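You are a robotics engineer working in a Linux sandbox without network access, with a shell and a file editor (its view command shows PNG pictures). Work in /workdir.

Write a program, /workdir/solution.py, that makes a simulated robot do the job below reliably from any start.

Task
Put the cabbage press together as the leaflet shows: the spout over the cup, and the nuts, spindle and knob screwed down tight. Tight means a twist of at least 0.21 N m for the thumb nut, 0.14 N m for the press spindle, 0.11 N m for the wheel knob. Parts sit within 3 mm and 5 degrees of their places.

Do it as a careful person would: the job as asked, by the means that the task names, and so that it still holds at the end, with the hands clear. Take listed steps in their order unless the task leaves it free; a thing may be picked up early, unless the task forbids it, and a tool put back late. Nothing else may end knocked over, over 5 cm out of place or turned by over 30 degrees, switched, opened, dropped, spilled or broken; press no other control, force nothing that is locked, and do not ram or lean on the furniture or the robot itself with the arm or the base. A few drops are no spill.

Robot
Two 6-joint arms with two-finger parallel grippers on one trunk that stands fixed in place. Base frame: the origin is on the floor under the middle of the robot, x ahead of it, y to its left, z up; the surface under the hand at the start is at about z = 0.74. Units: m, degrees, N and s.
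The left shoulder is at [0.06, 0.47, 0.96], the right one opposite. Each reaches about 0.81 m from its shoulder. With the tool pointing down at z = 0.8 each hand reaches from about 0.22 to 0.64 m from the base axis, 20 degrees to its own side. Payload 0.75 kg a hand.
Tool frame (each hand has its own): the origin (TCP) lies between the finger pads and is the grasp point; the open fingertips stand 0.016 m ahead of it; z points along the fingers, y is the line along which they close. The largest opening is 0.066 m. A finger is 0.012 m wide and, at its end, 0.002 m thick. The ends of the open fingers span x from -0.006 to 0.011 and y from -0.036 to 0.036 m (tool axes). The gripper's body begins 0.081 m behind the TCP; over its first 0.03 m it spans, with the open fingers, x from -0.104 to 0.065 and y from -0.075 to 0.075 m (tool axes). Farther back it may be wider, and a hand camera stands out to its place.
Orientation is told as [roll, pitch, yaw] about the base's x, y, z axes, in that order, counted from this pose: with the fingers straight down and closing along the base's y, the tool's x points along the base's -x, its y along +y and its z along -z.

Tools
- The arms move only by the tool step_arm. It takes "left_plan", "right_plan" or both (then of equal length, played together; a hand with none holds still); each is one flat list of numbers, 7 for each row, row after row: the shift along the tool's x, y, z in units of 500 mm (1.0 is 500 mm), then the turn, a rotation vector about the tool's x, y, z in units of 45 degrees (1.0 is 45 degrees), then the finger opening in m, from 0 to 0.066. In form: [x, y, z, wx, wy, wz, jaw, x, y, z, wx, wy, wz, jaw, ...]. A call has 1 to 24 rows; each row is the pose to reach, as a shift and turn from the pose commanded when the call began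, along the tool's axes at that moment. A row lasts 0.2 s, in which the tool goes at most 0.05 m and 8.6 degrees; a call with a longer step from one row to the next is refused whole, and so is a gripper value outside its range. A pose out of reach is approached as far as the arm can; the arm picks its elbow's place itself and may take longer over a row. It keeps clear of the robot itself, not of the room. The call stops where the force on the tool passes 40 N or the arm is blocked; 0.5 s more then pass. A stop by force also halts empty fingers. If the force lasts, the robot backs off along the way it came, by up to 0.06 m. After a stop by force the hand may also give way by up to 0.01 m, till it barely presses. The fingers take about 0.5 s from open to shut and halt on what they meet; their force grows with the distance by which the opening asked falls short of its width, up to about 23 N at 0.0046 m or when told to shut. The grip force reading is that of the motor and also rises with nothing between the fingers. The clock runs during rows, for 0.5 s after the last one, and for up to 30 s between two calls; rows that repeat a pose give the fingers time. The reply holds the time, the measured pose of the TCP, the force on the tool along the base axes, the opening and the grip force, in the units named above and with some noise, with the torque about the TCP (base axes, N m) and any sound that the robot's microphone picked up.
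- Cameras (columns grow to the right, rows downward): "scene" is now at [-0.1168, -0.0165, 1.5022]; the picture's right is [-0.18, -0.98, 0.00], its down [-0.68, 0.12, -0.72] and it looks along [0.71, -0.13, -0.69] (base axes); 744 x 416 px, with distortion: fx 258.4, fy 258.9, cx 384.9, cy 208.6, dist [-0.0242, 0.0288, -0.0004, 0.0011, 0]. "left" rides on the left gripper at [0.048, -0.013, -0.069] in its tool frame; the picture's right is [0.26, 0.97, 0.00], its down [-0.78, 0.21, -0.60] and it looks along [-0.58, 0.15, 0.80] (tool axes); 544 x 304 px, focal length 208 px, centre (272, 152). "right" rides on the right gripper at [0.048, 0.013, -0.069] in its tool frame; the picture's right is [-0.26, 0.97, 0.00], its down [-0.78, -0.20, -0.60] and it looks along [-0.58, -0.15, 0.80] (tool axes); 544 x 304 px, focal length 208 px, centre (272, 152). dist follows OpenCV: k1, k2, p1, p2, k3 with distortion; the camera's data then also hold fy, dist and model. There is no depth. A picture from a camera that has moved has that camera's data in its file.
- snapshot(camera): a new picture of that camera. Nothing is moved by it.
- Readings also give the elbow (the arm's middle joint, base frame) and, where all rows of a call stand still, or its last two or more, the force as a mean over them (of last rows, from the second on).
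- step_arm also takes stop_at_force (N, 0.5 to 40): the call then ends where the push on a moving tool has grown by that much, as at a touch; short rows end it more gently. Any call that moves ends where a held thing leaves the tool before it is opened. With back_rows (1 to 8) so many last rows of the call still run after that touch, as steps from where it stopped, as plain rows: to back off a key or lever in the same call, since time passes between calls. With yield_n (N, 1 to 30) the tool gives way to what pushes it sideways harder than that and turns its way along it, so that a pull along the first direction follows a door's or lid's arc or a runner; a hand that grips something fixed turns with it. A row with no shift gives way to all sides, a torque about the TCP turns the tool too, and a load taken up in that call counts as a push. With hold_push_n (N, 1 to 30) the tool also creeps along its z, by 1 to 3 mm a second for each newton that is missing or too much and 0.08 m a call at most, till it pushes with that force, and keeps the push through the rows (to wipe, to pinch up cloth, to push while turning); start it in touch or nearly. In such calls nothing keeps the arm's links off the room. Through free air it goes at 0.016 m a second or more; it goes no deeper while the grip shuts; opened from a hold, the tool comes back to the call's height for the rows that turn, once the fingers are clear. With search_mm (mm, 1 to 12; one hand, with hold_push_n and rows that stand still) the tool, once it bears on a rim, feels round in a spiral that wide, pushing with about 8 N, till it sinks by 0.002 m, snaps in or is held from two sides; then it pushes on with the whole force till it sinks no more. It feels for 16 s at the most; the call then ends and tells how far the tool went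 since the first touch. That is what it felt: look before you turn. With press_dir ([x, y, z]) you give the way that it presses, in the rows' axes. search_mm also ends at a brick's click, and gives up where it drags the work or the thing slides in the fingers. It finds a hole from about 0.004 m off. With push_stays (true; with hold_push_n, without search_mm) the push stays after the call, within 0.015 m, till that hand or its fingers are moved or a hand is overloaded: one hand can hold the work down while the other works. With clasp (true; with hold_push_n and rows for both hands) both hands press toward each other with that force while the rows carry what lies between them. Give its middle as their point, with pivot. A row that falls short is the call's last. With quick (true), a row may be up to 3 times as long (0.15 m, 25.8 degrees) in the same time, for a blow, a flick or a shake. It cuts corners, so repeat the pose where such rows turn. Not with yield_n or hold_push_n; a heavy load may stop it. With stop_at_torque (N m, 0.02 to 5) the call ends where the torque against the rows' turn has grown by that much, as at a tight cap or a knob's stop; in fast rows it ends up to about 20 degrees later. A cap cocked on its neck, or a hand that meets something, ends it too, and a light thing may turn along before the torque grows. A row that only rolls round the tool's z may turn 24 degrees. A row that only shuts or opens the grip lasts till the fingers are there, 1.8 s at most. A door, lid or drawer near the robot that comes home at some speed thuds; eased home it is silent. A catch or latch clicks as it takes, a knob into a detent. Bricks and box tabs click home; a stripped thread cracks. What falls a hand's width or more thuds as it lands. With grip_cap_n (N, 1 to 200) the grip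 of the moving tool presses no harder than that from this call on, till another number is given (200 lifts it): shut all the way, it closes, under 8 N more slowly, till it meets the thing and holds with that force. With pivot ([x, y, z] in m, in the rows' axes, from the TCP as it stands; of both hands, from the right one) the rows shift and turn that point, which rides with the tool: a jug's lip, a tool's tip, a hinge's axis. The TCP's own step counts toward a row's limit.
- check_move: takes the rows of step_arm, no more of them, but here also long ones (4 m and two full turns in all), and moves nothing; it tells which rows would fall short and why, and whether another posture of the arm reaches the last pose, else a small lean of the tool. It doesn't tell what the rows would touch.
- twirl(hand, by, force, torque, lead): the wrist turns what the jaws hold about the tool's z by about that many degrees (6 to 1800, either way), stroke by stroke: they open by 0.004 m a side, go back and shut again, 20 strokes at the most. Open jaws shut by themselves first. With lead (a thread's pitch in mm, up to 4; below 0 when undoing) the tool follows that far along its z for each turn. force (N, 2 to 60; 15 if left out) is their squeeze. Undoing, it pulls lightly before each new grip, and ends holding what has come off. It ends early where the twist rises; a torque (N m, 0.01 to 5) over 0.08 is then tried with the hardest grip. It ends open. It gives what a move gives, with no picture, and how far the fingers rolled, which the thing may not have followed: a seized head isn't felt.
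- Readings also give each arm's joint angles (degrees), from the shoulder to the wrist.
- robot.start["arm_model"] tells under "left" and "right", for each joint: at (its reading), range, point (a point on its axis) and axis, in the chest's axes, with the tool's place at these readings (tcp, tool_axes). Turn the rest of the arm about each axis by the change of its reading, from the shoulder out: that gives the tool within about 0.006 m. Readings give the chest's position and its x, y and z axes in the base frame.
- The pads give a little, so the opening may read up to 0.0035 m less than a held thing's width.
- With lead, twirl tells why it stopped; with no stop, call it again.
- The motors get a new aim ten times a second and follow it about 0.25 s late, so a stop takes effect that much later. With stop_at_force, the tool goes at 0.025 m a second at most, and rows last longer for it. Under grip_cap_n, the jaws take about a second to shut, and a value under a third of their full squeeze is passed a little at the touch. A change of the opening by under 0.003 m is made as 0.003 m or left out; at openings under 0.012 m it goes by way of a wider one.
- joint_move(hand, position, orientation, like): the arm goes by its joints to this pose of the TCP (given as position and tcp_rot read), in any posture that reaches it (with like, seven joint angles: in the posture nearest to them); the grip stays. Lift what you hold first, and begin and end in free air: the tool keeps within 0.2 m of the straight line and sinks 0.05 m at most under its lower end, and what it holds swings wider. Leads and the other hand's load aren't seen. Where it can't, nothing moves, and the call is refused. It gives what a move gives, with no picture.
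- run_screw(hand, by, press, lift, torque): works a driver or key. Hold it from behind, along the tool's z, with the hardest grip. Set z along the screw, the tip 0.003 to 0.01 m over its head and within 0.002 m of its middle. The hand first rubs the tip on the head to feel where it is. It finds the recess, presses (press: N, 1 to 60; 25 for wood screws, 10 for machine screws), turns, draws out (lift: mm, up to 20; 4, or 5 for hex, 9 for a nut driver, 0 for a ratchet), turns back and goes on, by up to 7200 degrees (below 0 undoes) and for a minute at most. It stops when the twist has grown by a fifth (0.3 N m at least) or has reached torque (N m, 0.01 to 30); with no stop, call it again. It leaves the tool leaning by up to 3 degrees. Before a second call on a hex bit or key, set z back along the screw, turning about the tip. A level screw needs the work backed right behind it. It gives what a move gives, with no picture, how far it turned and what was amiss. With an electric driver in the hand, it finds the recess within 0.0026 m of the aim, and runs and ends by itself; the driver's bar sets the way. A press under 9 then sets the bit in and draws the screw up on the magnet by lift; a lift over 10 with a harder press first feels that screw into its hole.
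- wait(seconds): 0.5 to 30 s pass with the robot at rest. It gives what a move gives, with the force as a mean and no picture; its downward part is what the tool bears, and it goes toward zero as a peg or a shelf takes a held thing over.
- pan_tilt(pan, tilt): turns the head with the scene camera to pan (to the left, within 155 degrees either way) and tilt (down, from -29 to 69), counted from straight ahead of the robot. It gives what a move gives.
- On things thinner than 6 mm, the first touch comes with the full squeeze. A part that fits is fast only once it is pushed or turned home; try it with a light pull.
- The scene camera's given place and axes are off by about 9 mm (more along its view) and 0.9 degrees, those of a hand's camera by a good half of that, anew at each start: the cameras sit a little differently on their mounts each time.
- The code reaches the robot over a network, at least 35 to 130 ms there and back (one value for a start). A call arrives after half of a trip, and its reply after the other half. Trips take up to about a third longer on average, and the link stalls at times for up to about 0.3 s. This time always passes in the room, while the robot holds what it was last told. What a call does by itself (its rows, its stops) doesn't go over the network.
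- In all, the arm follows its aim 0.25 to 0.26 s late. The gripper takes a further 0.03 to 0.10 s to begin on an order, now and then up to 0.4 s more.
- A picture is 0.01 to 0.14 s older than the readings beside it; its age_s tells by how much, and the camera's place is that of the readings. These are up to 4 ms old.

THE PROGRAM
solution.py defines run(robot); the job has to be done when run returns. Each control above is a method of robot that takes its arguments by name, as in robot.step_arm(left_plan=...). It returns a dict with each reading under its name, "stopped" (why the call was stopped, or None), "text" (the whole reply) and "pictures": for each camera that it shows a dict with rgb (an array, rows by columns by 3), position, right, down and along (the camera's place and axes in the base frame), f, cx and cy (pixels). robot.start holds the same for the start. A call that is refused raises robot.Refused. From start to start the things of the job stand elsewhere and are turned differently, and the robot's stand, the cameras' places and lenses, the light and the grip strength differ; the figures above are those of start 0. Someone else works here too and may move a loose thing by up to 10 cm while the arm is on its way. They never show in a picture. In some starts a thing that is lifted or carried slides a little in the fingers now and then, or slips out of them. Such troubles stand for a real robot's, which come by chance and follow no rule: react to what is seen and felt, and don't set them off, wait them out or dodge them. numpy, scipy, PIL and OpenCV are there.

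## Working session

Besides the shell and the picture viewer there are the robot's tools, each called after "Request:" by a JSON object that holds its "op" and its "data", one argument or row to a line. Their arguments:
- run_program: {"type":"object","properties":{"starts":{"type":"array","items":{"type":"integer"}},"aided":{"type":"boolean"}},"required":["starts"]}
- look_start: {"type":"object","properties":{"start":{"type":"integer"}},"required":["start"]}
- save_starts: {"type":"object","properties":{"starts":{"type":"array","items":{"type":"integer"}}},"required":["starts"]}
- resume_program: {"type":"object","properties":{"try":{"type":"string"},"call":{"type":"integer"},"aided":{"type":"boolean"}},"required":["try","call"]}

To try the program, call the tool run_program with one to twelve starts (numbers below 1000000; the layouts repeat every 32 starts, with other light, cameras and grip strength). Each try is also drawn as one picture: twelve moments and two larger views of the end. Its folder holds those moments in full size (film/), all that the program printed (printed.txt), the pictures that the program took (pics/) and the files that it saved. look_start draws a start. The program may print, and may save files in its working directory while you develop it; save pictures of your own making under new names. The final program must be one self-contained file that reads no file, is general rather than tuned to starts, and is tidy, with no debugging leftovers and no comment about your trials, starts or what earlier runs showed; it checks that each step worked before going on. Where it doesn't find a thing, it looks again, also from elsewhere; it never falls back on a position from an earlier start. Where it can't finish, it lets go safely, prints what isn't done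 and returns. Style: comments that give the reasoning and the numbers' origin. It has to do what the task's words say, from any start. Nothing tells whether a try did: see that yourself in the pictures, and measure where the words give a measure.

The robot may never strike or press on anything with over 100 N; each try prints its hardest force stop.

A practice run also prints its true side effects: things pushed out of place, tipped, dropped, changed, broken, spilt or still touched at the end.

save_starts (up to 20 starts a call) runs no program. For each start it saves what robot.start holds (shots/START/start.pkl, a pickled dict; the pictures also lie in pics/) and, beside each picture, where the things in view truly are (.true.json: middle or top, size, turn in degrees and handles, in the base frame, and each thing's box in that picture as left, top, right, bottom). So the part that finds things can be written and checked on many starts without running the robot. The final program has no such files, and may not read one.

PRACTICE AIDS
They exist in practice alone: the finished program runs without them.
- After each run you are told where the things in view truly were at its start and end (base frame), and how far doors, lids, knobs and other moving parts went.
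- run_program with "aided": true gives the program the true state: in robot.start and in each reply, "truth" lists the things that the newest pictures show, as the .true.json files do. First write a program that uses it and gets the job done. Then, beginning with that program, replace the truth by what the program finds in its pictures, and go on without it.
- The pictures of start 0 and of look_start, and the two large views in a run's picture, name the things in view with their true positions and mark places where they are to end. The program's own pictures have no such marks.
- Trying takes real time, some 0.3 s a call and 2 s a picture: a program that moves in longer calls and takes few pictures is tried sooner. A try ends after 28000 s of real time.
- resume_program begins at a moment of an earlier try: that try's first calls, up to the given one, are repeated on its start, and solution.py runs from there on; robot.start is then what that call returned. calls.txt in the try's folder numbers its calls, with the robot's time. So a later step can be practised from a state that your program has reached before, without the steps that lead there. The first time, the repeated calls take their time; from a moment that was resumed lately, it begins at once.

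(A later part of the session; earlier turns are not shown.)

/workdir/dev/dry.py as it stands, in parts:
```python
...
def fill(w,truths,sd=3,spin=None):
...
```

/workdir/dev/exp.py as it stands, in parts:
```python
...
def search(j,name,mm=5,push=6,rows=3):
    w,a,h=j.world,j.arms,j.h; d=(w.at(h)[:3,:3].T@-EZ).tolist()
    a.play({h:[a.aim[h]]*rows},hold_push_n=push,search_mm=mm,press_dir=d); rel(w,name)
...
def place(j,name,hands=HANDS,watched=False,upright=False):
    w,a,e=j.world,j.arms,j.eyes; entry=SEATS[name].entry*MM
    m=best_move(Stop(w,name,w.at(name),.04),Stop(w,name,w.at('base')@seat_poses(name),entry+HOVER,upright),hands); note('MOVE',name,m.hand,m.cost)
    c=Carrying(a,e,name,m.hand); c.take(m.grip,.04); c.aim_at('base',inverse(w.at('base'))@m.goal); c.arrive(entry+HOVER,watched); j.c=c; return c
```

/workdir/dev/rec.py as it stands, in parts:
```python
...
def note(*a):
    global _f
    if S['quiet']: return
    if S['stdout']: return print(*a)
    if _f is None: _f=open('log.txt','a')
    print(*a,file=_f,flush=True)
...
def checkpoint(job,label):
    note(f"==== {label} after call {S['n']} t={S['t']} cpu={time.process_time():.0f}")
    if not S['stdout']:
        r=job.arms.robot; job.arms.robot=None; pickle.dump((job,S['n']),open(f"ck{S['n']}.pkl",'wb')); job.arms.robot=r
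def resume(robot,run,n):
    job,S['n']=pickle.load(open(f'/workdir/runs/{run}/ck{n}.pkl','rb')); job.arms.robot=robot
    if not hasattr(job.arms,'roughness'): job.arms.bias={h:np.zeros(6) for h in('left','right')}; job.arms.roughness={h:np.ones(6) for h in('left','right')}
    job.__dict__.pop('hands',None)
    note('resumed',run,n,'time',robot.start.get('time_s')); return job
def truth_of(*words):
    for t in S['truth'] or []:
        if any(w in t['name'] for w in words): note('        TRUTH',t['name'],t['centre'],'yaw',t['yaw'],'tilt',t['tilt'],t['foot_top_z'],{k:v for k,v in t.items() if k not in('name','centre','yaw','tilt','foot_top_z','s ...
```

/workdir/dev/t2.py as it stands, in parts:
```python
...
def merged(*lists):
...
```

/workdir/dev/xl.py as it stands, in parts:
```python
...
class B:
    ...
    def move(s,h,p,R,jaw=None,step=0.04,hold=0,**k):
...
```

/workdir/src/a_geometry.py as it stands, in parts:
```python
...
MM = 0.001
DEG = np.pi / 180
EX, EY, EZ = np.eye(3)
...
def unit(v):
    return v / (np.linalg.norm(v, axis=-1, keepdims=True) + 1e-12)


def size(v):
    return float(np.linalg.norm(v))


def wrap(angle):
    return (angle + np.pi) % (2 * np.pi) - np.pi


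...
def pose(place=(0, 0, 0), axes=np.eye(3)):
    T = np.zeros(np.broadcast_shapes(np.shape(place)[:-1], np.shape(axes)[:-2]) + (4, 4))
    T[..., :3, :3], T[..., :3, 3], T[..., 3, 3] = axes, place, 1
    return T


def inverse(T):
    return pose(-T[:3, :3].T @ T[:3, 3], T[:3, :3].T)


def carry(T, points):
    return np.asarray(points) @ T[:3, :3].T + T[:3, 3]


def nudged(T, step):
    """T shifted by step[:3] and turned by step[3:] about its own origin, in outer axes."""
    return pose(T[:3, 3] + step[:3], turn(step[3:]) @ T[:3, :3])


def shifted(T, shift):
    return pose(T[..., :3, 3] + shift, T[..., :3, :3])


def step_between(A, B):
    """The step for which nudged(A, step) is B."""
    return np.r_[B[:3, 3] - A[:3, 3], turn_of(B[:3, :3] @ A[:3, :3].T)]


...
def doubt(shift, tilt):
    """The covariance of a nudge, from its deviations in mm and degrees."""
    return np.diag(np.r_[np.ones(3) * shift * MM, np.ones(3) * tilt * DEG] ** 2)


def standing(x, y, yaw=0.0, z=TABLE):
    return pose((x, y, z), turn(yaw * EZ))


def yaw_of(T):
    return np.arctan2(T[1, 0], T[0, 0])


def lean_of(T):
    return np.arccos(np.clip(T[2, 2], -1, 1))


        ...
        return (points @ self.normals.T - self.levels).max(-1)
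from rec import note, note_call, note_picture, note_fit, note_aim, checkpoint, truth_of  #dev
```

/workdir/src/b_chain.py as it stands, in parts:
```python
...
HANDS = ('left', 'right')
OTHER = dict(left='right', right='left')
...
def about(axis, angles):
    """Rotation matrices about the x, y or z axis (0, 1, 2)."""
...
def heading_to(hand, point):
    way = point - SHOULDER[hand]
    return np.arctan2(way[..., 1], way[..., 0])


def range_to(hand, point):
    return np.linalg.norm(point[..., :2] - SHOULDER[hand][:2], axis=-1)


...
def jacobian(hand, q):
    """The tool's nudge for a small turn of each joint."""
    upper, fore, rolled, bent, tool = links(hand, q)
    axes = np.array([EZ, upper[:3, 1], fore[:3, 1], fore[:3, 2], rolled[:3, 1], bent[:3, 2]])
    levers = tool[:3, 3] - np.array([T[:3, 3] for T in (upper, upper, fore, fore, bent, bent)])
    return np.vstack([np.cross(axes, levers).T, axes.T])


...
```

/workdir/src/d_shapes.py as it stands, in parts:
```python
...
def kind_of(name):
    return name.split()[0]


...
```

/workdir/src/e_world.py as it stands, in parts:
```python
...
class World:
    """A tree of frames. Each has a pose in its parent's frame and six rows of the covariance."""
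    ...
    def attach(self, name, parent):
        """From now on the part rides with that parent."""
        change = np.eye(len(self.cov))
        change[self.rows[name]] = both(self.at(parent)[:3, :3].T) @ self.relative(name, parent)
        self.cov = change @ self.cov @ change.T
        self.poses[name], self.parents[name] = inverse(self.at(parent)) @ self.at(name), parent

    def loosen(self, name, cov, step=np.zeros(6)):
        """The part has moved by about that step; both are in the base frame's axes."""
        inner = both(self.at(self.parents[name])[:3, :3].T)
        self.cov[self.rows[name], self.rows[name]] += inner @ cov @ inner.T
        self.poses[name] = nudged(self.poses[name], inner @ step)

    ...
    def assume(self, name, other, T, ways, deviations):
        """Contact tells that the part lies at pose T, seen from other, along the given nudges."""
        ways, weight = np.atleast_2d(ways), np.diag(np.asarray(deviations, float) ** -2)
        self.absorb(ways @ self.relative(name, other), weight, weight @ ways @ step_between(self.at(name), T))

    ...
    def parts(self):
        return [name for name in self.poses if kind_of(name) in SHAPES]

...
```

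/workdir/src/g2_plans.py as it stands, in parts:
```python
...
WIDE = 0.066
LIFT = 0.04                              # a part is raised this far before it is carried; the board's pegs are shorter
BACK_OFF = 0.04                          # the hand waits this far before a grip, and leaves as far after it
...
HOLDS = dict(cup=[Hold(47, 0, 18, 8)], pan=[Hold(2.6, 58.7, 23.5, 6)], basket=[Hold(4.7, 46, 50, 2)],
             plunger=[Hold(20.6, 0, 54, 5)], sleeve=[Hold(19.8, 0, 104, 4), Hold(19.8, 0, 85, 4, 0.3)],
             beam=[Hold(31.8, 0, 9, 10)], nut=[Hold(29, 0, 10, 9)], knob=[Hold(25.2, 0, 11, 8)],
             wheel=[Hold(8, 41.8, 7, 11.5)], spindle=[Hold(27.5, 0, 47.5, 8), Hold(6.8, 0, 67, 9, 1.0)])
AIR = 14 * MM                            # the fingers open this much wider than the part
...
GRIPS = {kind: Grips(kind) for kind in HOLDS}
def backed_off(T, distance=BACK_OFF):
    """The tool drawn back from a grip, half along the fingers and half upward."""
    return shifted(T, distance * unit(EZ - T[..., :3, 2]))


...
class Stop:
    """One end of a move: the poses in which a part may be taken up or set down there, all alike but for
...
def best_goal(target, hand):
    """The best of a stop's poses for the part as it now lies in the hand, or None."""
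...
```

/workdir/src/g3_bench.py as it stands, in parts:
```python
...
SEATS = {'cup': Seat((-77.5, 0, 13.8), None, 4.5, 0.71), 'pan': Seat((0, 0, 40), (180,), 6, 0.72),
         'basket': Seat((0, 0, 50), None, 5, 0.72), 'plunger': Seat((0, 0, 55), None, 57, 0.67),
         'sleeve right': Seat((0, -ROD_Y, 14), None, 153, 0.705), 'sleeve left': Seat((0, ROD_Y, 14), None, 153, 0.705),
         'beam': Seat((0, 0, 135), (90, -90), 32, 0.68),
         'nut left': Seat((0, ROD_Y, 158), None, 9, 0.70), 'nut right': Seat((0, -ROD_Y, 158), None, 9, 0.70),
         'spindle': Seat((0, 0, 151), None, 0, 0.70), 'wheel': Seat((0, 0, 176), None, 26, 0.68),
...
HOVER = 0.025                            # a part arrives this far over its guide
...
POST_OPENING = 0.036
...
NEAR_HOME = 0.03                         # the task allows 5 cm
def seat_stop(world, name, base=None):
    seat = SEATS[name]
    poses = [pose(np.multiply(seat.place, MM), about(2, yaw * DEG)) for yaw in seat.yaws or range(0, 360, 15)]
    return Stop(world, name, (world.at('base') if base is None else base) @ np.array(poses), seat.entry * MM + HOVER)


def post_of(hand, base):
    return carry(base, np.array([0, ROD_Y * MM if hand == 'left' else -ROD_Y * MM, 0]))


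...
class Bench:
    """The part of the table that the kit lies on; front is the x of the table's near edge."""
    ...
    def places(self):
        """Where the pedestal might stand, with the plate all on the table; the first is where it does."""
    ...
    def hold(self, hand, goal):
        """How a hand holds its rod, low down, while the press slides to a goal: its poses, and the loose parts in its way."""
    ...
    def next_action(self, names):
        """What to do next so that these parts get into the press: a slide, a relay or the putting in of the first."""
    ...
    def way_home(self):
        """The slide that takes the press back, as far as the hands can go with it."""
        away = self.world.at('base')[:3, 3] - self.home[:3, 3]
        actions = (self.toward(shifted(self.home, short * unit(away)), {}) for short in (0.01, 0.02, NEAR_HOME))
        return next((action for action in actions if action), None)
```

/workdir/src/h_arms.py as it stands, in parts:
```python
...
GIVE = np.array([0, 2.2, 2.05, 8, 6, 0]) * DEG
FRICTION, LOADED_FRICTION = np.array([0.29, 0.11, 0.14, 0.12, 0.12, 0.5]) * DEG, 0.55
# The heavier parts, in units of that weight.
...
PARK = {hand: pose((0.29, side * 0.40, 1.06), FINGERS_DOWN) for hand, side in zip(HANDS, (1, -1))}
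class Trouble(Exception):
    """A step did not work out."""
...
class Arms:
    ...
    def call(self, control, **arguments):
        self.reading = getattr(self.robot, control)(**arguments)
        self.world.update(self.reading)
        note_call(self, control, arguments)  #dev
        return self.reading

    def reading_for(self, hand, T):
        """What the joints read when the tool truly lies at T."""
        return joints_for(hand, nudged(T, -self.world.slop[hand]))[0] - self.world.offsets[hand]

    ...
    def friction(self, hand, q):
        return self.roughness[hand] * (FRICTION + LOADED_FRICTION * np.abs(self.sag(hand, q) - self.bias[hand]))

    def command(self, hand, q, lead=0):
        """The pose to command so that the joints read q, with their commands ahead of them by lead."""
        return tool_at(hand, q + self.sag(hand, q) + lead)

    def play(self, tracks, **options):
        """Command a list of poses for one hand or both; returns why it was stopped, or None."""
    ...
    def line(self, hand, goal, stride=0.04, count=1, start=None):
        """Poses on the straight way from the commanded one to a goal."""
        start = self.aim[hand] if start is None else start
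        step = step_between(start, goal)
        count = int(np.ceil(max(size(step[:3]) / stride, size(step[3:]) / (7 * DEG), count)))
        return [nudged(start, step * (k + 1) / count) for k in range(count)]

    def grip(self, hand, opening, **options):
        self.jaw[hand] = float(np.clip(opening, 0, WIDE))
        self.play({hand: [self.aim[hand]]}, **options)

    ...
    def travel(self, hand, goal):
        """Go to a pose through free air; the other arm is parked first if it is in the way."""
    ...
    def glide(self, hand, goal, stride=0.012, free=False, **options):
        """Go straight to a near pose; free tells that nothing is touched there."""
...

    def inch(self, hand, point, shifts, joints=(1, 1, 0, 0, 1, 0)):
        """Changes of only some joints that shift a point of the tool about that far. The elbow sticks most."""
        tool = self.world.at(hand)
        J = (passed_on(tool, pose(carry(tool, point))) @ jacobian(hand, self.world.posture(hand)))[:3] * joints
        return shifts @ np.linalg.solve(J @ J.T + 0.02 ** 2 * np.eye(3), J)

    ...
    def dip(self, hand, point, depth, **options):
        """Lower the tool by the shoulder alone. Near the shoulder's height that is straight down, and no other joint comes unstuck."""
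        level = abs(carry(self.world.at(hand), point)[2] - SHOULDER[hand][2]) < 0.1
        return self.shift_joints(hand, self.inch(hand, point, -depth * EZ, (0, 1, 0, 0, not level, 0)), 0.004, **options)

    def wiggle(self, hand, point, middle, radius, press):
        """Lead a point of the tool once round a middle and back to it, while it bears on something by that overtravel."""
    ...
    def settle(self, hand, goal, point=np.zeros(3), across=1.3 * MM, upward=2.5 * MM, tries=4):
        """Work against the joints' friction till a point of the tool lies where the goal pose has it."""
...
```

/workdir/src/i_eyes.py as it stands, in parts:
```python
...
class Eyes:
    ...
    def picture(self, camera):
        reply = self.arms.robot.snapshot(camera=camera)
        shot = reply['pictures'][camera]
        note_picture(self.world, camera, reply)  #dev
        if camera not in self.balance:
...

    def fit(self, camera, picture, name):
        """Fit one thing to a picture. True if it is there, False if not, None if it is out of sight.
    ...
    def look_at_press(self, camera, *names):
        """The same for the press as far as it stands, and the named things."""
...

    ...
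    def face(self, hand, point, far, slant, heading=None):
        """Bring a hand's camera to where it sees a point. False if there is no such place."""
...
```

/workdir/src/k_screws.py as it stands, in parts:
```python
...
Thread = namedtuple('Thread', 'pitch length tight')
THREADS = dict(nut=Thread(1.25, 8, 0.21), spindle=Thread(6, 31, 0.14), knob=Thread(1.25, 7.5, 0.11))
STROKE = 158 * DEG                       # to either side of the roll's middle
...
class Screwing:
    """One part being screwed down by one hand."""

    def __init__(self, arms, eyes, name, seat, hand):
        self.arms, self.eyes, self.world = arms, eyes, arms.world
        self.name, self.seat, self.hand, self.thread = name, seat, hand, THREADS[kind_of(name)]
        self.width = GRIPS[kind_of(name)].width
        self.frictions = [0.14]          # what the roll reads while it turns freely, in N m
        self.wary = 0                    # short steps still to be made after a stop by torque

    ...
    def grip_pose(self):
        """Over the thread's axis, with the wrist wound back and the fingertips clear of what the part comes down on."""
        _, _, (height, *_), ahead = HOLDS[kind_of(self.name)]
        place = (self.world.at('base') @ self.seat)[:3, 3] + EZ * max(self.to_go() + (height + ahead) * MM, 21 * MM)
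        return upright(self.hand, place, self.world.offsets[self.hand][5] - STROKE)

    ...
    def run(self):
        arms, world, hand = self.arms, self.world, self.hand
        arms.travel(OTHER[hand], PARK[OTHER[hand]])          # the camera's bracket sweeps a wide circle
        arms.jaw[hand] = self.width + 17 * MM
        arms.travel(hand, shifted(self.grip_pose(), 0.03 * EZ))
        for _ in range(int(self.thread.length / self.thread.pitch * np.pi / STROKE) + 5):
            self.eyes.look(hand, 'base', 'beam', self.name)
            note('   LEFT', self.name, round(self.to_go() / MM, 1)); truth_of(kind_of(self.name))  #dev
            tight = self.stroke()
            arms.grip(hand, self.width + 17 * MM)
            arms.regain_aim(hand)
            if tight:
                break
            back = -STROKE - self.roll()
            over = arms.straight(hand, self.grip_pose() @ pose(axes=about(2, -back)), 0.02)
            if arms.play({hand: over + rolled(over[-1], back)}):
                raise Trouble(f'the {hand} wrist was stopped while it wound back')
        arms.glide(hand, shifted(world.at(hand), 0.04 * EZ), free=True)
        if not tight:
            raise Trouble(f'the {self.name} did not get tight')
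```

```bash
cd /workdir; cat > src/j_skills.py <<'E'
from i_eyes import *

# ----------------------------------------------------------------------------
# Taking parts up and putting them in their places.
# ----------------------------------------------------------------------------

PRESS = 5 * MM                           # overtravel that makes the soft arm bear on a thing with about 3 N


class Carrying:
    """One part on its way in one hand."""

    def __init__(self, arms, eyes, name, hand):
        self.arms, self.eyes, self.world, self.name, self.hand = arms, eyes, arms.world, name, hand
        self.cameras, self.parent, self.target = [hand], None, None

    def check(self, stopped, doing):
        if stopped:
            raise Trouble(f'{doing} the {self.name}: {stopped}')

    def take(self, move, rise):
        """Grip the part and lift it straight up."""
        arms, world, name, hand = self.arms, self.world, self.name, self.hand
        arms.jaw[hand] = min(move.width + AIR, WIDE)
        arms.travel(hand, backed_off(world.at(name) @ move.grip))
        for distance in (0.02, 0):
            if not self.eyes.look(hand, name):
                raise Trouble(f'the {name} is not where it was')
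            arms.settle(hand, backed_off(world.at(name) @ move.grip, distance), across=1.5 * MM, tries=2 if distance else 4)
        self.eyes.look(hand, name)
        arms.grip(hand, 0)
        if abs(world.opening[hand] - move.width + 1 * MM) > 3.5 * MM:
            raise Trouble(f'the grip on the {name} is {world.opening[hand] / MM:.0f} mm wide')
        world.attach(name, hand)
        world.loosen(name, world.play(name, (0.7, 2, 0.7), (1, 1.5, 1)))
        self.check(arms.glide(hand, shifted(world.at(hand), rise * EZ)), 'lifting')
        self.eyes.look(hand, name)
        note('   in hand', (step_between(inverse(move.grip), world.poses[name]) / ([MM] * 3 + [DEG] * 3)).round(1))  #dev

    def foot(self):
        return self.world.poses[self.name][:3, 3]

    def goal(self):
        return self.world.at(self.parent) @ self.target

    def miss(self):
        """Where the part's foot is, seen from its goal."""
        return self.world.at(self.name)[:3, 3] - self.goal()[:3, 3]

    def tool_for(self, height):
        return shifted(self.goal(), height * EZ) @ inverse(self.world.poses[self.name])

    def look(self):
        for camera in self.cameras:
            self.eyes.look_at_press(camera, self.name) if self.parent else self.eyes.look(camera, self.name)
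        note('   AT', self.name, (self.miss() / MM).round(1), 'lean', (self.world.at(self.name)[:2, 2] / DEG).round(1)); truth_of(kind_of(self.name))  #dev

    def arrive(self, stop, parent):
        """Carry the part to above the stop's best pose for it."""
        world, goal = self.world, best_goal(stop, self.hand)
        if goal is None:
            raise Trouble(f'the {self.name} lies badly in the hand')
        self.parent, self.target = parent, inverse(world.at(parent)) @ goal
        self.arms.travel(self.hand, self.tool_for(stop.rise))
        world.loosen(self.name, world.play(self.name, (0.3, 0.1, 0.3), (0.7, 0.7, 0.3)))

    def call_watcher(self, height):
        """The other hand's camera comes to see the guide from the side."""
        if len(self.cameras) == 1 and self.eyes.face(OTHER[self.hand], self.goal()[:3, 3] + height * EZ, 0.2, 55 * DEG):
            self.cameras.append(OTHER[self.hand])

    def line_up(self, height):
        """Bring the part over its guide, by what the cameras see."""
        for above, across in ((12 * MM, 2 * MM), (5 * MM, 1 * MM)):
            self.look()
            if self.miss()[2] > height + above - 4 * MM or above < 6 * MM:
                self.arms.settle(self.hand, self.tool_for(height + above), self.foot(), across, upward=3 * MM)

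    def bear_down(self, height, within):
        """Lower the part to that height, and wiggle it while it is held up. True if it got there."""
        arms = self.arms
        self.check(arms.dip(self.hand, self.foot(), self.miss()[2] - height + PRESS), 'lowering')
        for radius in (1.2, 2.2, 3.2):
            note('   DOWN', self.name, (self.miss() / MM).round(1), 'wanted', round(height / MM, 1))  #dev
            if self.miss()[2] < height + within:
                break
            self.check(arms.wiggle(self.hand, self.foot(), self.goal()[:3, 3], radius * MM, PRESS + 1 * MM), 'wiggling')
        self.world.loosen(self.name, self.world.play(self.name, (0.5, 0.1, 0.5), (0.5, 1, 0.3)))
        self.look()
        return self.miss()[2] < height + within

    def enter(self, entry):
        """Get the part into the guide that begins that far over its goal."""
        depth = min(entry, 4 * MM)
        for _ in range(4):
            self.line_up(entry)
            if self.bear_down(entry - depth, 2 * MM) and size(self.miss()[:2]) < (2.5 if depth else 1.5) * MM:
                return
            self.check(self.arms.dip(self.hand, self.foot(), -0.008), 'lifting')
            self.call_watcher(entry)
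        raise Trouble(f'the {self.name} does not go in')

    def sink(self):
        """Lower the part along its guide, by stretches short enough that a jam stays gentle."""
        for _ in range(9):
            left = self.miss()[2]
            if left < 10 * MM:
                break
            wanted = max(left - 0.035, 5 * MM)
            self.check(self.arms.glide(self.hand, self.tool_for(wanted), 0.008), 'lowering')
            if self.miss()[2] > wanted + 8 * MM:
                self.bear_down(self.miss()[2] - 4 * MM, 1.5 * MM)
        if self.miss()[2] > 2 * MM and not self.bear_down(0, 2 * MM):
            raise Trouble(f'the {self.name} does not go all the way down')

    def release(self):
        arms, world, hand = self.arms, self.world, self.hand
        arms.relax(hand)                 # a push that is left would jerk the opening fingers
        world.attach(self.name, None)
        arms.grip(hand, world.opening[hand] + AIR + 1 * MM)
        world.loosen(self.name, doubt(1, 1.5))
        self.check(arms.glide(hand, backed_off(world.at(hand))), 'leaving')

    def build_in(self, watched):
        """Put the part on its seat in the press, and see that it sits there."""
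        world, name, entry = self.world, self.name, SEATS[self.name].entry * MM
        self.arrive(seat_stop(world, name), 'base')
        if watched:
            self.call_watcher(entry)
        self.enter(entry)
        self.sink()
        self.release()
        self.look()

    def lay_down(self, stop):
        """Put the part on the table."""
        self.arrive(stop, None)
        self.look()
        self.arms.settle(self.hand, self.tool_for(8 * MM), self.foot(), across=4 * MM, upward=3 * MM, tries=2)
        self.check(self.arms.glide(self.hand, self.tool_for(-PRESS), 0.004), 'lowering')
        self.release()
        self.world.assume(self.name, None, self.goal(), np.eye(6)[2:5], (0.3 * MM, 0.3 * DEG, 0.3 * DEG))
        self.look()


def slide(arms, eyes, goal, ways):
    """Slide the press to a goal with a hand on each rod; ways are the hands' poses along the way."""
    world, planned = arms.world, arms.world.at('base')

    def pose_of(hand, k):
        return shifted(ways[hand][k], post_of(hand, start) - post_of(hand, planned))

    start = planned
    for hand in HANDS:
        arms.jaw[hand] = POST_OPENING
        arms.travel(hand, ways[hand][0] @ pose(-BACK_OFF * EZ))
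        if 'base' not in eyes.look_at_press(hand):
            raise Trouble('the press is not where it was')
    start = world.at('base')
    for hand in HANDS:
        arms.settle(hand, pose_of(hand, 0), across=2.5 * MM, upward=5 * MM, tries=2)
        arms.jaw[hand] = 0
    arms.play({hand: [arms.aim[hand]] for hand in HANDS})
    held = {hand: world.at(hand)[:3, 3] - post_of(hand, start) for hand in HANDS}
    try:
        if min(world.opening.values()) < 3.5 * MM:
            raise Trouble('a hand has missed its rod')
        # The press takes 15 to 25 N. The soft arms lag by what they pull, so that is added and then trimmed.
        pulls = {hand: 8 * unit(ways[hand][-1, :3, 3] - ways[hand][-2, :3, 3]) for hand in HANDS}
        ends = {hand: pose(post_of(hand, goal) + held[hand], ways[hand][-1, :3, :3]) for hand in HANDS}
        stopped = arms.haul({hand: [pose_of(hand, k) for k in range(1, len(ways[hand]) - 1)] + [ends[hand]] for hand in HANDS}, 8)
        for _ in range(5):
            misses = {hand: (ends[hand] - world.at(hand))[:3, 3] * [1, 1, 0] for hand in HANDS}
            note('   SLID', {hand: (misses[hand] / MM).round(1) for hand in HANDS}, pulls); truth_of('press base')  #dev
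            if stopped or max(map(size, misses.values())) < 4 * MM:
                break
            pulls = {hand: pulls[hand] + misses[hand] * min(500, 5 / (size(misses[hand]) + 1e-6)) for hand in HANDS}
            stopped = arms.haul({hand: [ends[hand]] for hand in HANDS}, pulls)
        if stopped:
            raise Trouble(f'sliding the press: {stopped}')
    finally:
        arms.relax(*HANDS)
        left, right = (world.at(hand)[:3, 3] - held[hand] for hand in HANDS)
        now = standing(*(left + right)[:2] / 2, np.arctan2(*(left - right)[1::-1]) - np.pi / 2)
        world.loosen('base', doubt(np.array([5, 5, 0]), np.array([0, 0, 2.5])), step_between(start, now) * [1, 1, 0, 0, 0, 1])
        arms.jaw = dict.fromkeys(HANDS, POST_OPENING)
        arms.play({hand: [arms.aim[hand]] for hand in HANDS})
        for hand in HANDS:
            arms.glide(hand, world.at(hand) @ pose(-BACK_OFF * EZ))
    for hand in HANDS:
        eyes.look_at_press(hand)
E
python3 - <<'E'
p='/workdir/src/h_arms.py'; s=open(p).read()
s=s.replace("    def inch(self,",'''    def relax(self, *hands):
        """Command the arms to where they are, so that they push on nothing."""
        goals = {hand: self.command(hand, self.world.joints[hand]) for hand in hands}
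        count = max(len(self.line(hand, goals[hand])) for hand in hands)
        self.play({hand: self.line(hand, goals[hand], count=count) for hand in hands})

    def haul(self, ways, pulls):
        """Lead both hands through their poses, commanded so far ahead that they pull with these forces.

        A number stands for a force of that size along the way.
        """
        tracks = {hand: [self.aim[hand]] for hand in HANDS}
        before = {hand: self.world.at(hand) for hand in HANDS}
        for goals in zip(*(ways[hand] for hand in HANDS)):
            commands = {}
            for hand, T in zip(HANDS, goals):
                q, way = self.reading_for(hand, T), unit((T - before[hand])[:3, 3] * [1, 1, 0])
                force = pulls[hand] if isinstance(pulls, dict) else pulls * way
                J, before[hand] = jacobian(hand, q), T
                turning = np.tanh(np.linalg.solve(J, np.r_[unit(force), 0, 0, 0]) / 0.3)
                commands[hand] = self.command(hand, q, self.friction(hand, q) * turning + SOFTNESS * (force @ J[:3]))
            count = max(len(self.line(hand, commands[hand], 0.006, start=tracks[hand][-1])) for hand in HANDS)
            for hand in HANDS:
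                tracks[hand] += self.line(hand, commands[hand], count=count, start=tracks[hand][-1])
        return self.play({hand: track[1:] for hand, track in tracks.items()})

    def inch(self,''')
s=s.replace("FRICTION, LOADED_FRICTION","SOFTNESS = np.array([2.2, 2.2, 2.05, 8, 6, 8]) * DEG / 9      # the same for each N m: that weight is about 9 N\nFRICTION, LOADED_FRICTION",1)
open(p,'w').write(s)
p='/workdir/src/k_screws.py'; s=open(p).read()
s=s.replace("""    def __init__(self, arms, eyes, name, seat, hand):
        self.arms, self.eyes, self.world = arms, eyes, arms.world
        self.name, self.seat, self.hand, self.thread = name, seat, hand, THREADS[kind_of(name)]
        self.width = GRIPS[kind_of(name)].width
""","""    def __init__(self, arms, eyes, name):
        self.arms, self.eyes, self.world, self.name = arms, eyes, arms.world, name
        self.thread, self.hold = THREADS[kind_of(name)], HOLDS[kind_of(name)][0]
        self.seat = pose((SEATS[name].place - self.thread.length * EZ) * MM)
        self.hand = min(HANDS, key=lambda hand: range_to(hand, self.world.at(name)[:3, 3]))
        self.width = self.hold.width * MM
""").replace("        _, _, (height, *_), ahead = HOLDS[kind_of(self.name)]\n","").replace("(height + ahead) * MM","(self.hold.height + self.hold.ahead) * MM")
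s=s.replace("nut=Thread(1.25, 8, 0.21), spindle=Thread(6, 31, 0.14)","nut=Thread(1.25, 7, 0.21), spindle=Thread(6, 30, 0.14)")
s=s.replace("self.eyes.look(hand, 'base', 'beam', self.name)","self.eyes.look(hand, 'base', 'beam', self.name)")
open(p,'w').write(s)
E
cat > src/n_job.py <<'E'
from m_search import *

# ----------------------------------------------------------------------------
# The job.
# ----------------------------------------------------------------------------

WATCHED = ('sleeve', 'beam', 'spindle')  # the hand that holds these cannot see their guides well
PATIENCE = 4                             # troubles in a row before the job is given up


class Job:
    def __init__(self, robot):
        self.robot, self.world = robot, World(robot.start)
        self.arms = Arms(robot, self.world)
        self.eyes = Eyes(self.arms)
        self.search, self.bench = Search(self.arms, self.eyes), None
        self.todo, self.loose, self.troubles = list(SEATS), None, 0       # loose: a screw that is on but not yet tight

    def seated(self, name):
        """Whether a part sits on its seat within what the task allows; a screw may be anywhere on its thread."""
        T, seat = inverse(self.world.at('base')) @ self.world.at(name), SEATS[name]
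        off, length = T[:3, 3] / MM - seat.place, THREADS.get(kind_of(name), Thread(0, 0, 0)).length
        turned = min(abs(wrap(yaw_of(T) - yaw * DEG)) for yaw in seat.yaws) if seat.yaws else 0
        note('   SEATED?', name, off.round(1), round(lean_of(T) / DEG, 1), round(turned / DEG, 1))  #dev
        return size(off[:2]) < 2.7 and -3 - length < off[2] < 3 and lean_of(T) < 4.5 * DEG and turned < 4 * DEG

    def accept(self, name):
        """The part is in: from now on it goes with the press."""
        world = self.world
        world.attach(name, 'base')
        seat = pose(carry(world.at('base'), np.multiply(SEATS[name].place, MM)), about(2, yaw_of(world.at(name))))
        ways = [0, 1, 3, 4] + [2] * (kind_of(name) not in THREADS)
        world.assume(name, 'base', seat, np.eye(6)[ways], np.array([0.7 * MM, 0.7 * MM, 0.5 * MM, 0.5 * DEG, 0.5 * DEG])[ways])
        self.todo.remove(name)
        self.loose, self.troubles = name if kind_of(name) in THREADS else None, 0

    def rise(self, name):
        """How far a part must go straight up to come free."""
        T = inverse(self.world.at('base')) @ self.world.at(name)
        on_guide = size(T[:2, 3] / MM - SEATS[name].place[:2]) < 15
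        return max(LIFT, on_guide * ((SEATS[name].place[2] + SEATS[name].entry) * MM + HOVER - T[2, 3]))

    def act(self, action):
        what, name, how = action
        note('ACTION', what, name, (how.hand, round(how.cost, 1), how.goal[:3, 3], 'tilt', round(np.degrees(np.arccos(-(how.goal @ how.grip)[2, 2])))) if what != 'slide' else how[0][:3, 3], 't', S['t'])  #dev
        if what == 'slide':
            return slide(self.arms, self.eyes, *how)
        carrying = Carrying(self.arms, self.eyes, name, how.hand)
        carrying.take(how, self.rise(name))
        if what == 'relay':
            self.bench.relays[name] += 1
            return carrying.lay_down(Stop(self.world, name, how.goal))
        carrying.build_in(watched=kind_of(name) in WATCHED or self.troubles > 0)
        if not self.seated(name):
            raise Trouble(f'the {name} does not sit right')
        self.accept(name)

    def away(self):
        return size((self.world.at('base') - self.bench.home)[:2, 3]) > NEAR_HOME + 5 * MM

    def step(self):
        if self.loose:
            Screwing(self.arms, self.eyes, self.loose).run()
            self.loose, self.troubles = None, 0
            return
        action = self.bench.next_action(self.todo) if self.todo else self.bench.way_home()
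        if action is None:
            raise Trouble(f'no way was found to bring the {self.todo[0] if self.todo else "press"} to its place')
        self.act(action)

    def run(self):
        if self.bench is None:
            self.bench = Bench(self.world, self.search.survey())
        while self.todo or self.loose or self.away():
            checkpoint(self, f'{self.todo[:1]} {self.loose}')  #dev
            self.step()
        for hand in HANDS:
            self.arms.travel(hand, PARK[hand])
        truth_of('')  #dev
E
cat > src/m_search.py <<'E'
from k_screws import *


class Search:
    def __init__(self, arms, eyes):
        self.arms, self.eyes, self.world = arms, eyes, arms.world

    def survey(self):
        from dry import fill, merged
        w, a, e = self.world, self.arms, self.eyes
        for h in HANDS:
            a.play({h: a.line(h, shifted(a.aim[h], max(1.06 - a.aim[h][2, 3], 0) * EZ))}); a.play({h: a.line(h, PARK[h])})
        a.call('pan_tilt', pan=0, tilt=50); e.picture('scene'); t0 = S['truth']; e.picture('left'); t1 = S['truth']; e.picture('right'); t2 = S['truth']
        everything = t0 + t1 + t2 + a.robot.start['truth']
        tr = merged(everything); fill(w, tr); b = w.at('base')[:3, 3]
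        lf = [t for t in everything if 'leaflet' in t['name']]; note('leaflet', lf[:1])
        w.add('leaflet', standing(*lf[0]['centre'][:2], (lf[0]['yaw'] + 90) * DEG) @ pose((-0.0965, 0, 0)) if lf else standing(b[0] + 0.165, b[1]), doubt(10, 2))
        for h in HANDS:
            hd = heading_to(h, b)
            for far, slant, da in ((.33, 35, 0), (.27, 45, -45), (.27, 45, 45), (.22, 25, 0), (.25, 60, 0)):
                if e.face(h, b + 0.05 * EZ, far, slant * DEG, hd + da * DEG):
                    pic = e.picture(h)
                    for n in ['base'] + [n for n in w.parts() if n not in ('base', 'leaflet')] + ([h] if far > .26 else []): e.fit(h, pic, n)
            side = 1 if h == 'left' else -1
            for dx, dy in ((-.15, .2), (.05, .25)):
                if e.face(h, b + [dx, side * dy, 0], .3, 20 * DEG): e.look(h, *[n for n in w.parts() if n != 'leaflet'])
            if h == 'left': a.travel(h, PARK[h])
        sp = [t for t in everything if 'spindle' in t['name']][0]; c = np.array(sp['centre']); h = min(HANDS, key=lambda h: range_to(h, c))
        e.face(h, c, .22, 20 * DEG); pic = e.picture(h); best = None
        for yaw in range(0, 360, 20):
            R = about(2, yaw * DEG) @ about(1, sp['tilt'] * DEG)
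            w.add('spindle', pose(c - R[:, 2] * .041, R), doubt(np.array([4, 4, 1.5]), 8))
            f = Fit(w, h + ' camera', pic, 'spindle').run()
            if best is None or f.quality * f.count > best[0]: best = f.quality * f.count, nudged(f.expected, f.step)
        w.add('spindle', best[1], doubt(np.array([3, 3, 1.5]), 4)); e.fit(h, pic, 'spindle')
        if e.face(h, c, .17, 40 * DEG, heading_to(h, c) + 40 * DEG): e.look(h, 'spindle', 'board')
        note('SPINDLE', w.at('spindle')[:3, 3], w.at('spindle')[:3, 2])
        return b[0] - 0.25
E
sed -i 's/^from rec import note,/from rec import S, note,/' src/b_chain.py
python3 - <<'E'
p='/workdir/dev/rec.py'; s=open(p).read()
s=s.replace("r=job.arms.robot; job.arms.robot=None; pickle.dump((job,S['n']),open(f\"ck{S['n']}.pkl\",'wb')); job.arms.robot=r","r=job.arms.robot; job.arms.robot=job.robot=None; pickle.dump((job,S['n']),open(f\"ck{S['n']}.pkl\",'wb')); job.arms.robot=job.robot=r")
s=s.replace("job.arms.robot=robot\n","job.arms.robot=job.robot=robot\n")
open(p,'w').write(s)
E
cat > solution.py <<'E'
import sys; sys.path[:0]=['/workdir/dev','/workdir/src']
from rec import *
from n_job import *
def run(robot):
    try: Job(robot).run()
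    except Trouble as t: print(t); note('TROUBLE',t)
E
cd src; python3 -c "
import sys; sys.path[:0]=['/workdir/dev']; import n_job"; python3 -m pyflakes --version 2>/dev/null
```

```text
(no output)
```

Request:
{"op": "run_program", "data": {
  "starts": [64,79,77],
  "aided": true
}}

```text
start 64: the program crashed; ended at 7 s after 6 calls; force stops 0; side effects: none; picture: runs/053_start64/film.png
truly, at the start (base frame, m): juice cup middle [0.361, -0.075, 0.753], turned -97.0 degrees; juice pan middle [0.408, 0.359, 0.755], turned 159.0 degrees; slatted press basket middle [0.629, 0.366, 0.771], turned -71.0 degrees; press plunger middle [0.376, -0.202, 0.772], turned -165.0 degrees; column sleeve middle [0.653, -0.148, 0.812], turned -104.0 degrees; column sleeve middle [0.639, -0.201, 0.812], turned -104.0 degrees; cross beam middle [0.5, -0.238, 0.748], turned -69.0 degrees; hand wheel middle [0.366, -0.335, 0.747], turned 2.0 degrees; thumb nut middle [0.382, 0.149, 0.747], turned -89.0 degrees; thumb nut middle [0.388, 0.076, 0.747], turned 41.0 degrees; press spindle middle [0.635, -0.055, 0.756], turned -15.0 degrees; wheel knob middle [0.654, 0.228, 0.751], turned -4.0 degrees; press base middle [0.519, 0.01, 0.823], turned -90.0 degrees; peg board middle [0.638, -0.206, 0.758], turned -104.0 degrees
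truly, at the end (base frame, m): juice cup middle [0.361, -0.075, 0.753], turned -97.0 degrees; juice pan middle [0.408, 0.359, 0.755], turned 159.0 degrees; slatted press basket middle [0.629, 0.366, 0.771], turned -71.0 degrees; press plunger middle [0.376, -0.202, 0.772], turned -165.0 degrees; column sleeve middle [0.653, -0.148, 0.812], turned -104.0 degrees; column sleeve middle [0.639, -0.201, 0.812], turned -104.0 degrees; cross beam middle [0.5, -0.238, 0.748], turned -69.0 degrees; hand wheel middle [0.366, -0.335, 0.747], turned 2.0 degrees; thumb nut middle [0.382, 0.149, 0.747], turned -89.0 degrees; thumb nut middle [0.388, 0.076, 0.747], turned 41.0 degrees; press spindle middle [0.635, -0.055, 0.756], turned -15.0 degrees; wheel knob middle [0.654, 0.228, 0.751], turned -4.0 degrees; blue pot lid middle [0.36, 0.605, 0.755], turned -90.0 degrees; purple pot lid middle [0.447, 0.555, 0.755], turned -90.0 degrees; yellow dip pot middle [0.535, 0.555, 0.762], turned -90.0 degrees; red pot lid middle [0.447, 0.64, 0.755], turned -90.0 degrees
Traceback (most recent call last):
  File "solution.py", line 5, in run
    try: Job(robot).run()
         ~~~~~~~~~~~~~~^^
  File "/workdir/src/n_job.py", line 73, in run
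    self.bench = Bench(self.world, self.search.survey())
                                   ~~~~~~~~~~~~~~~~~~^^
  File "/workdir/src/m_search.py", line 13, in survey
    a.call('pan_tilt', pan=0, tilt=50); e.picture('scene'); t0 = S['truth']; e.picture('left'); t1 = S['truth']; e.picture('right'); t2 = S['truth']
                                                                 ^
NameError: name 'S' is not defined

start 79: the program crashed; ended at 7 s after 6 calls; force stops 0; side effects: none; picture: runs/053_start79/film.png
truly, at the start (base frame, m): juice cup middle [0.298, 0.052, 0.753], turned 64.0 degrees; juice pan middle [0.393, 0.332, 0.755], turned 91.0 degrees; slatted press basket middle [0.543, 0.364, 0.771], turned 18.0 degrees; press plunger middle [0.367, -0.109, 0.772], turned -85.0 degrees; column sleeve middle [0.57, -0.115, 0.812], turned -90.0 degrees; column sleeve middle [0.57, -0.17, 0.812], turned -90.0 degrees; cross beam middle [0.46, -0.185, 0.748], turned -90.0 degrees; hand wheel middle [0.37, -0.269, 0.747], turned -9.0 degrees; thumb nut middle [0.281, -0.145, 0.747], turned 47.0 degrees; thumb nut middle [0.515, 0.239, 0.747], turned 102.0 degrees; press spindle middle [0.512, -0.078, 0.754], turned -133.0 degrees; wheel knob middle [0.626, 0.269, 0.751], turned 97.0 degrees; press base middle [0.469, 0.06, 0.823], turned -90.0 degrees; press leaflet middle [0.778, 0.09, 0.873], turned -89.0 degrees; peg board middle [0.57, -0.175, 0.758], turned -90.0 degrees
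truly, at the end (base frame, m): juice cup middle [0.298, 0.052, 0.753], turned 64.0 degrees; juice pan middle [0.393, 0.332, 0.755], turned 91.0 degrees; slatted press basket middle [0.543, 0.364, 0.771], turned 18.0 degrees; press plunger middle [0.367, -0.109, 0.772], turned -85.0 degrees; column sleeve middle [0.57, -0.115, 0.812], turned -90.0 degrees; column sleeve middle [0.57, -0.17, 0.812], turned -90.0 degrees; cross beam middle [0.46, -0.185, 0.748], turned -90.0 degrees; hand wheel middle [0.37, -0.269, 0.747], turned -9.0 degrees; thumb nut middle [0.281, -0.145, 0.747], turned 47.0 degrees; thumb nut middle [0.515, 0.239, 0.747], turned 102.0 degrees; press spindle middle [0.512, -0.078, 0.754], turned -133.0 degrees; wheel knob middle [0.626, 0.269, 0.751], turned 97.0 degrees; purple pot lid middle [0.397, 0.605, 0.755], turned -90.0 degrees; blue pot lid middle [0.31, 0.655, 0.755], turned -90.0 degrees; yellow dip pot middle [0.485, 0.605, 0.762], turned -90.0 degrees; red dip pot middle [0.57, 0.52, 0.762], turned -90.0 degrees
Traceback (most recent call last):
  File "solution.py", line 5, in run
    try: Job(robot).run()
         ~~~~~~~~~~~~~~^^
  File "/workdir/src/n_job.py", line 73, in run
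    self.bench = Bench(self.world, self.search.survey())
                                   ~~~~~~~~~~~~~~~~~~^^
  File "/workdir/src/m_search.py", line 13, in survey
    a.call('pan_tilt', pan=0, tilt=50); e.picture('scene'); t0 = S['truth']; e.picture('left'); t1 = S['truth']; e.picture('right'); t2 = S['truth']
                                                                 ^
NameError: name 'S' is not defined

start 77: the program crashed; ended at 7 s after 6 calls; force stops 0; side effects: none; picture: runs/053_start77/film.png
truly, at the start (base frame, m): juice cup middle [0.324, 0.163, 0.753], turned 47.0 degrees; juice pan middle [0.325, 0.408, 0.755], turned 169.0 degrees; slatted press basket middle [0.539, 0.392, 0.771], turned -90.0 degrees; press plunger middle [0.317, -0.015, 0.772], turned 2.0 degrees; column sleeve middle [0.604, -0.05, 0.812], turned -97.0 degrees; column sleeve middle [0.598, -0.105, 0.812], turned -97.0 degrees; cross beam middle [0.422, -0.15, 0.748], turned -90.0 degrees; hand wheel middle [0.328, -0.184, 0.747], turned -108.0 degrees; thumb nut middle [0.378, 0.266, 0.747], turned 83.0 degrees; thumb nut middle [0.478, -0.165, 0.747], turned -165.0 degrees; press spindle middle [0.515, -0.261, 0.754], turned -105.0 degrees; wheel knob middle [0.479, 0.493, 0.751], turned 57.0 degrees; peg board middle [0.597, -0.11, 0.758], turned -97.0 degrees; press base middle [0.469, 0.11, 0.823], turned -90.0 degrees
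truly, at the end (base frame, m): juice cup middle [0.324, 0.163, 0.753], turned 47.0 degrees; juice pan middle [0.325, 0.408, 0.755], turned 169.0 degrees; slatted press basket middle [0.539, 0.392, 0.771], turned -90.0 degrees; press plunger middle [0.317, -0.015, 0.772], turned 2.0 degrees; column sleeve middle [0.604, -0.05, 0.812], turned -97.0 degrees; column sleeve middle [0.598, -0.105, 0.812], turned -97.0 degrees; cross beam middle [0.422, -0.15, 0.748], turned -90.0 degrees; hand wheel middle [0.328, -0.184, 0.747], turned -108.0 degrees; thumb nut middle [0.378, 0.266, 0.747], turned 83.0 degrees; thumb nut middle [0.478, -0.165, 0.747], turned -165.0 degrees; press spindle middle [0.515, -0.261, 0.754], turned -105.0 degrees; wheel knob middle [0.479, 0.493, 0.751], turned 57.0 degrees; purple pot lid middle [0.397, 0.655, 0.755], turned -90.0 degrees; blue pot lid middle [0.31, 0.705, 0.755], turned -90.0 degrees; yellow dip pot middle [0.485, 0.655, 0.762], turned -90.0 degrees; red dip pot middle [0.57, 0.57, 0.762], turned -90.0 degrees
Traceback (most recent call last):
  File "solution.py", line 5, in run
    try: Job(robot).run()
         ~~~~~~~~~~~~~~^^
  File "/workdir/src/n_job.py", line 73, in run
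    self.bench = Bench(self.world, self.search.survey())
                                   ~~~~~~~~~~~~~~~~~~^^
  File "/workdir/src/m_search.py", line 13, in survey
    a.call('pan_tilt', pan=0, tilt=50); e.picture('scene'); t0 = S['truth']; e.picture('left'); t1 = S['truth']; e.picture('right'); t2 = S['truth']
                                                                 ^
NameError: name 'S' is not defined
```

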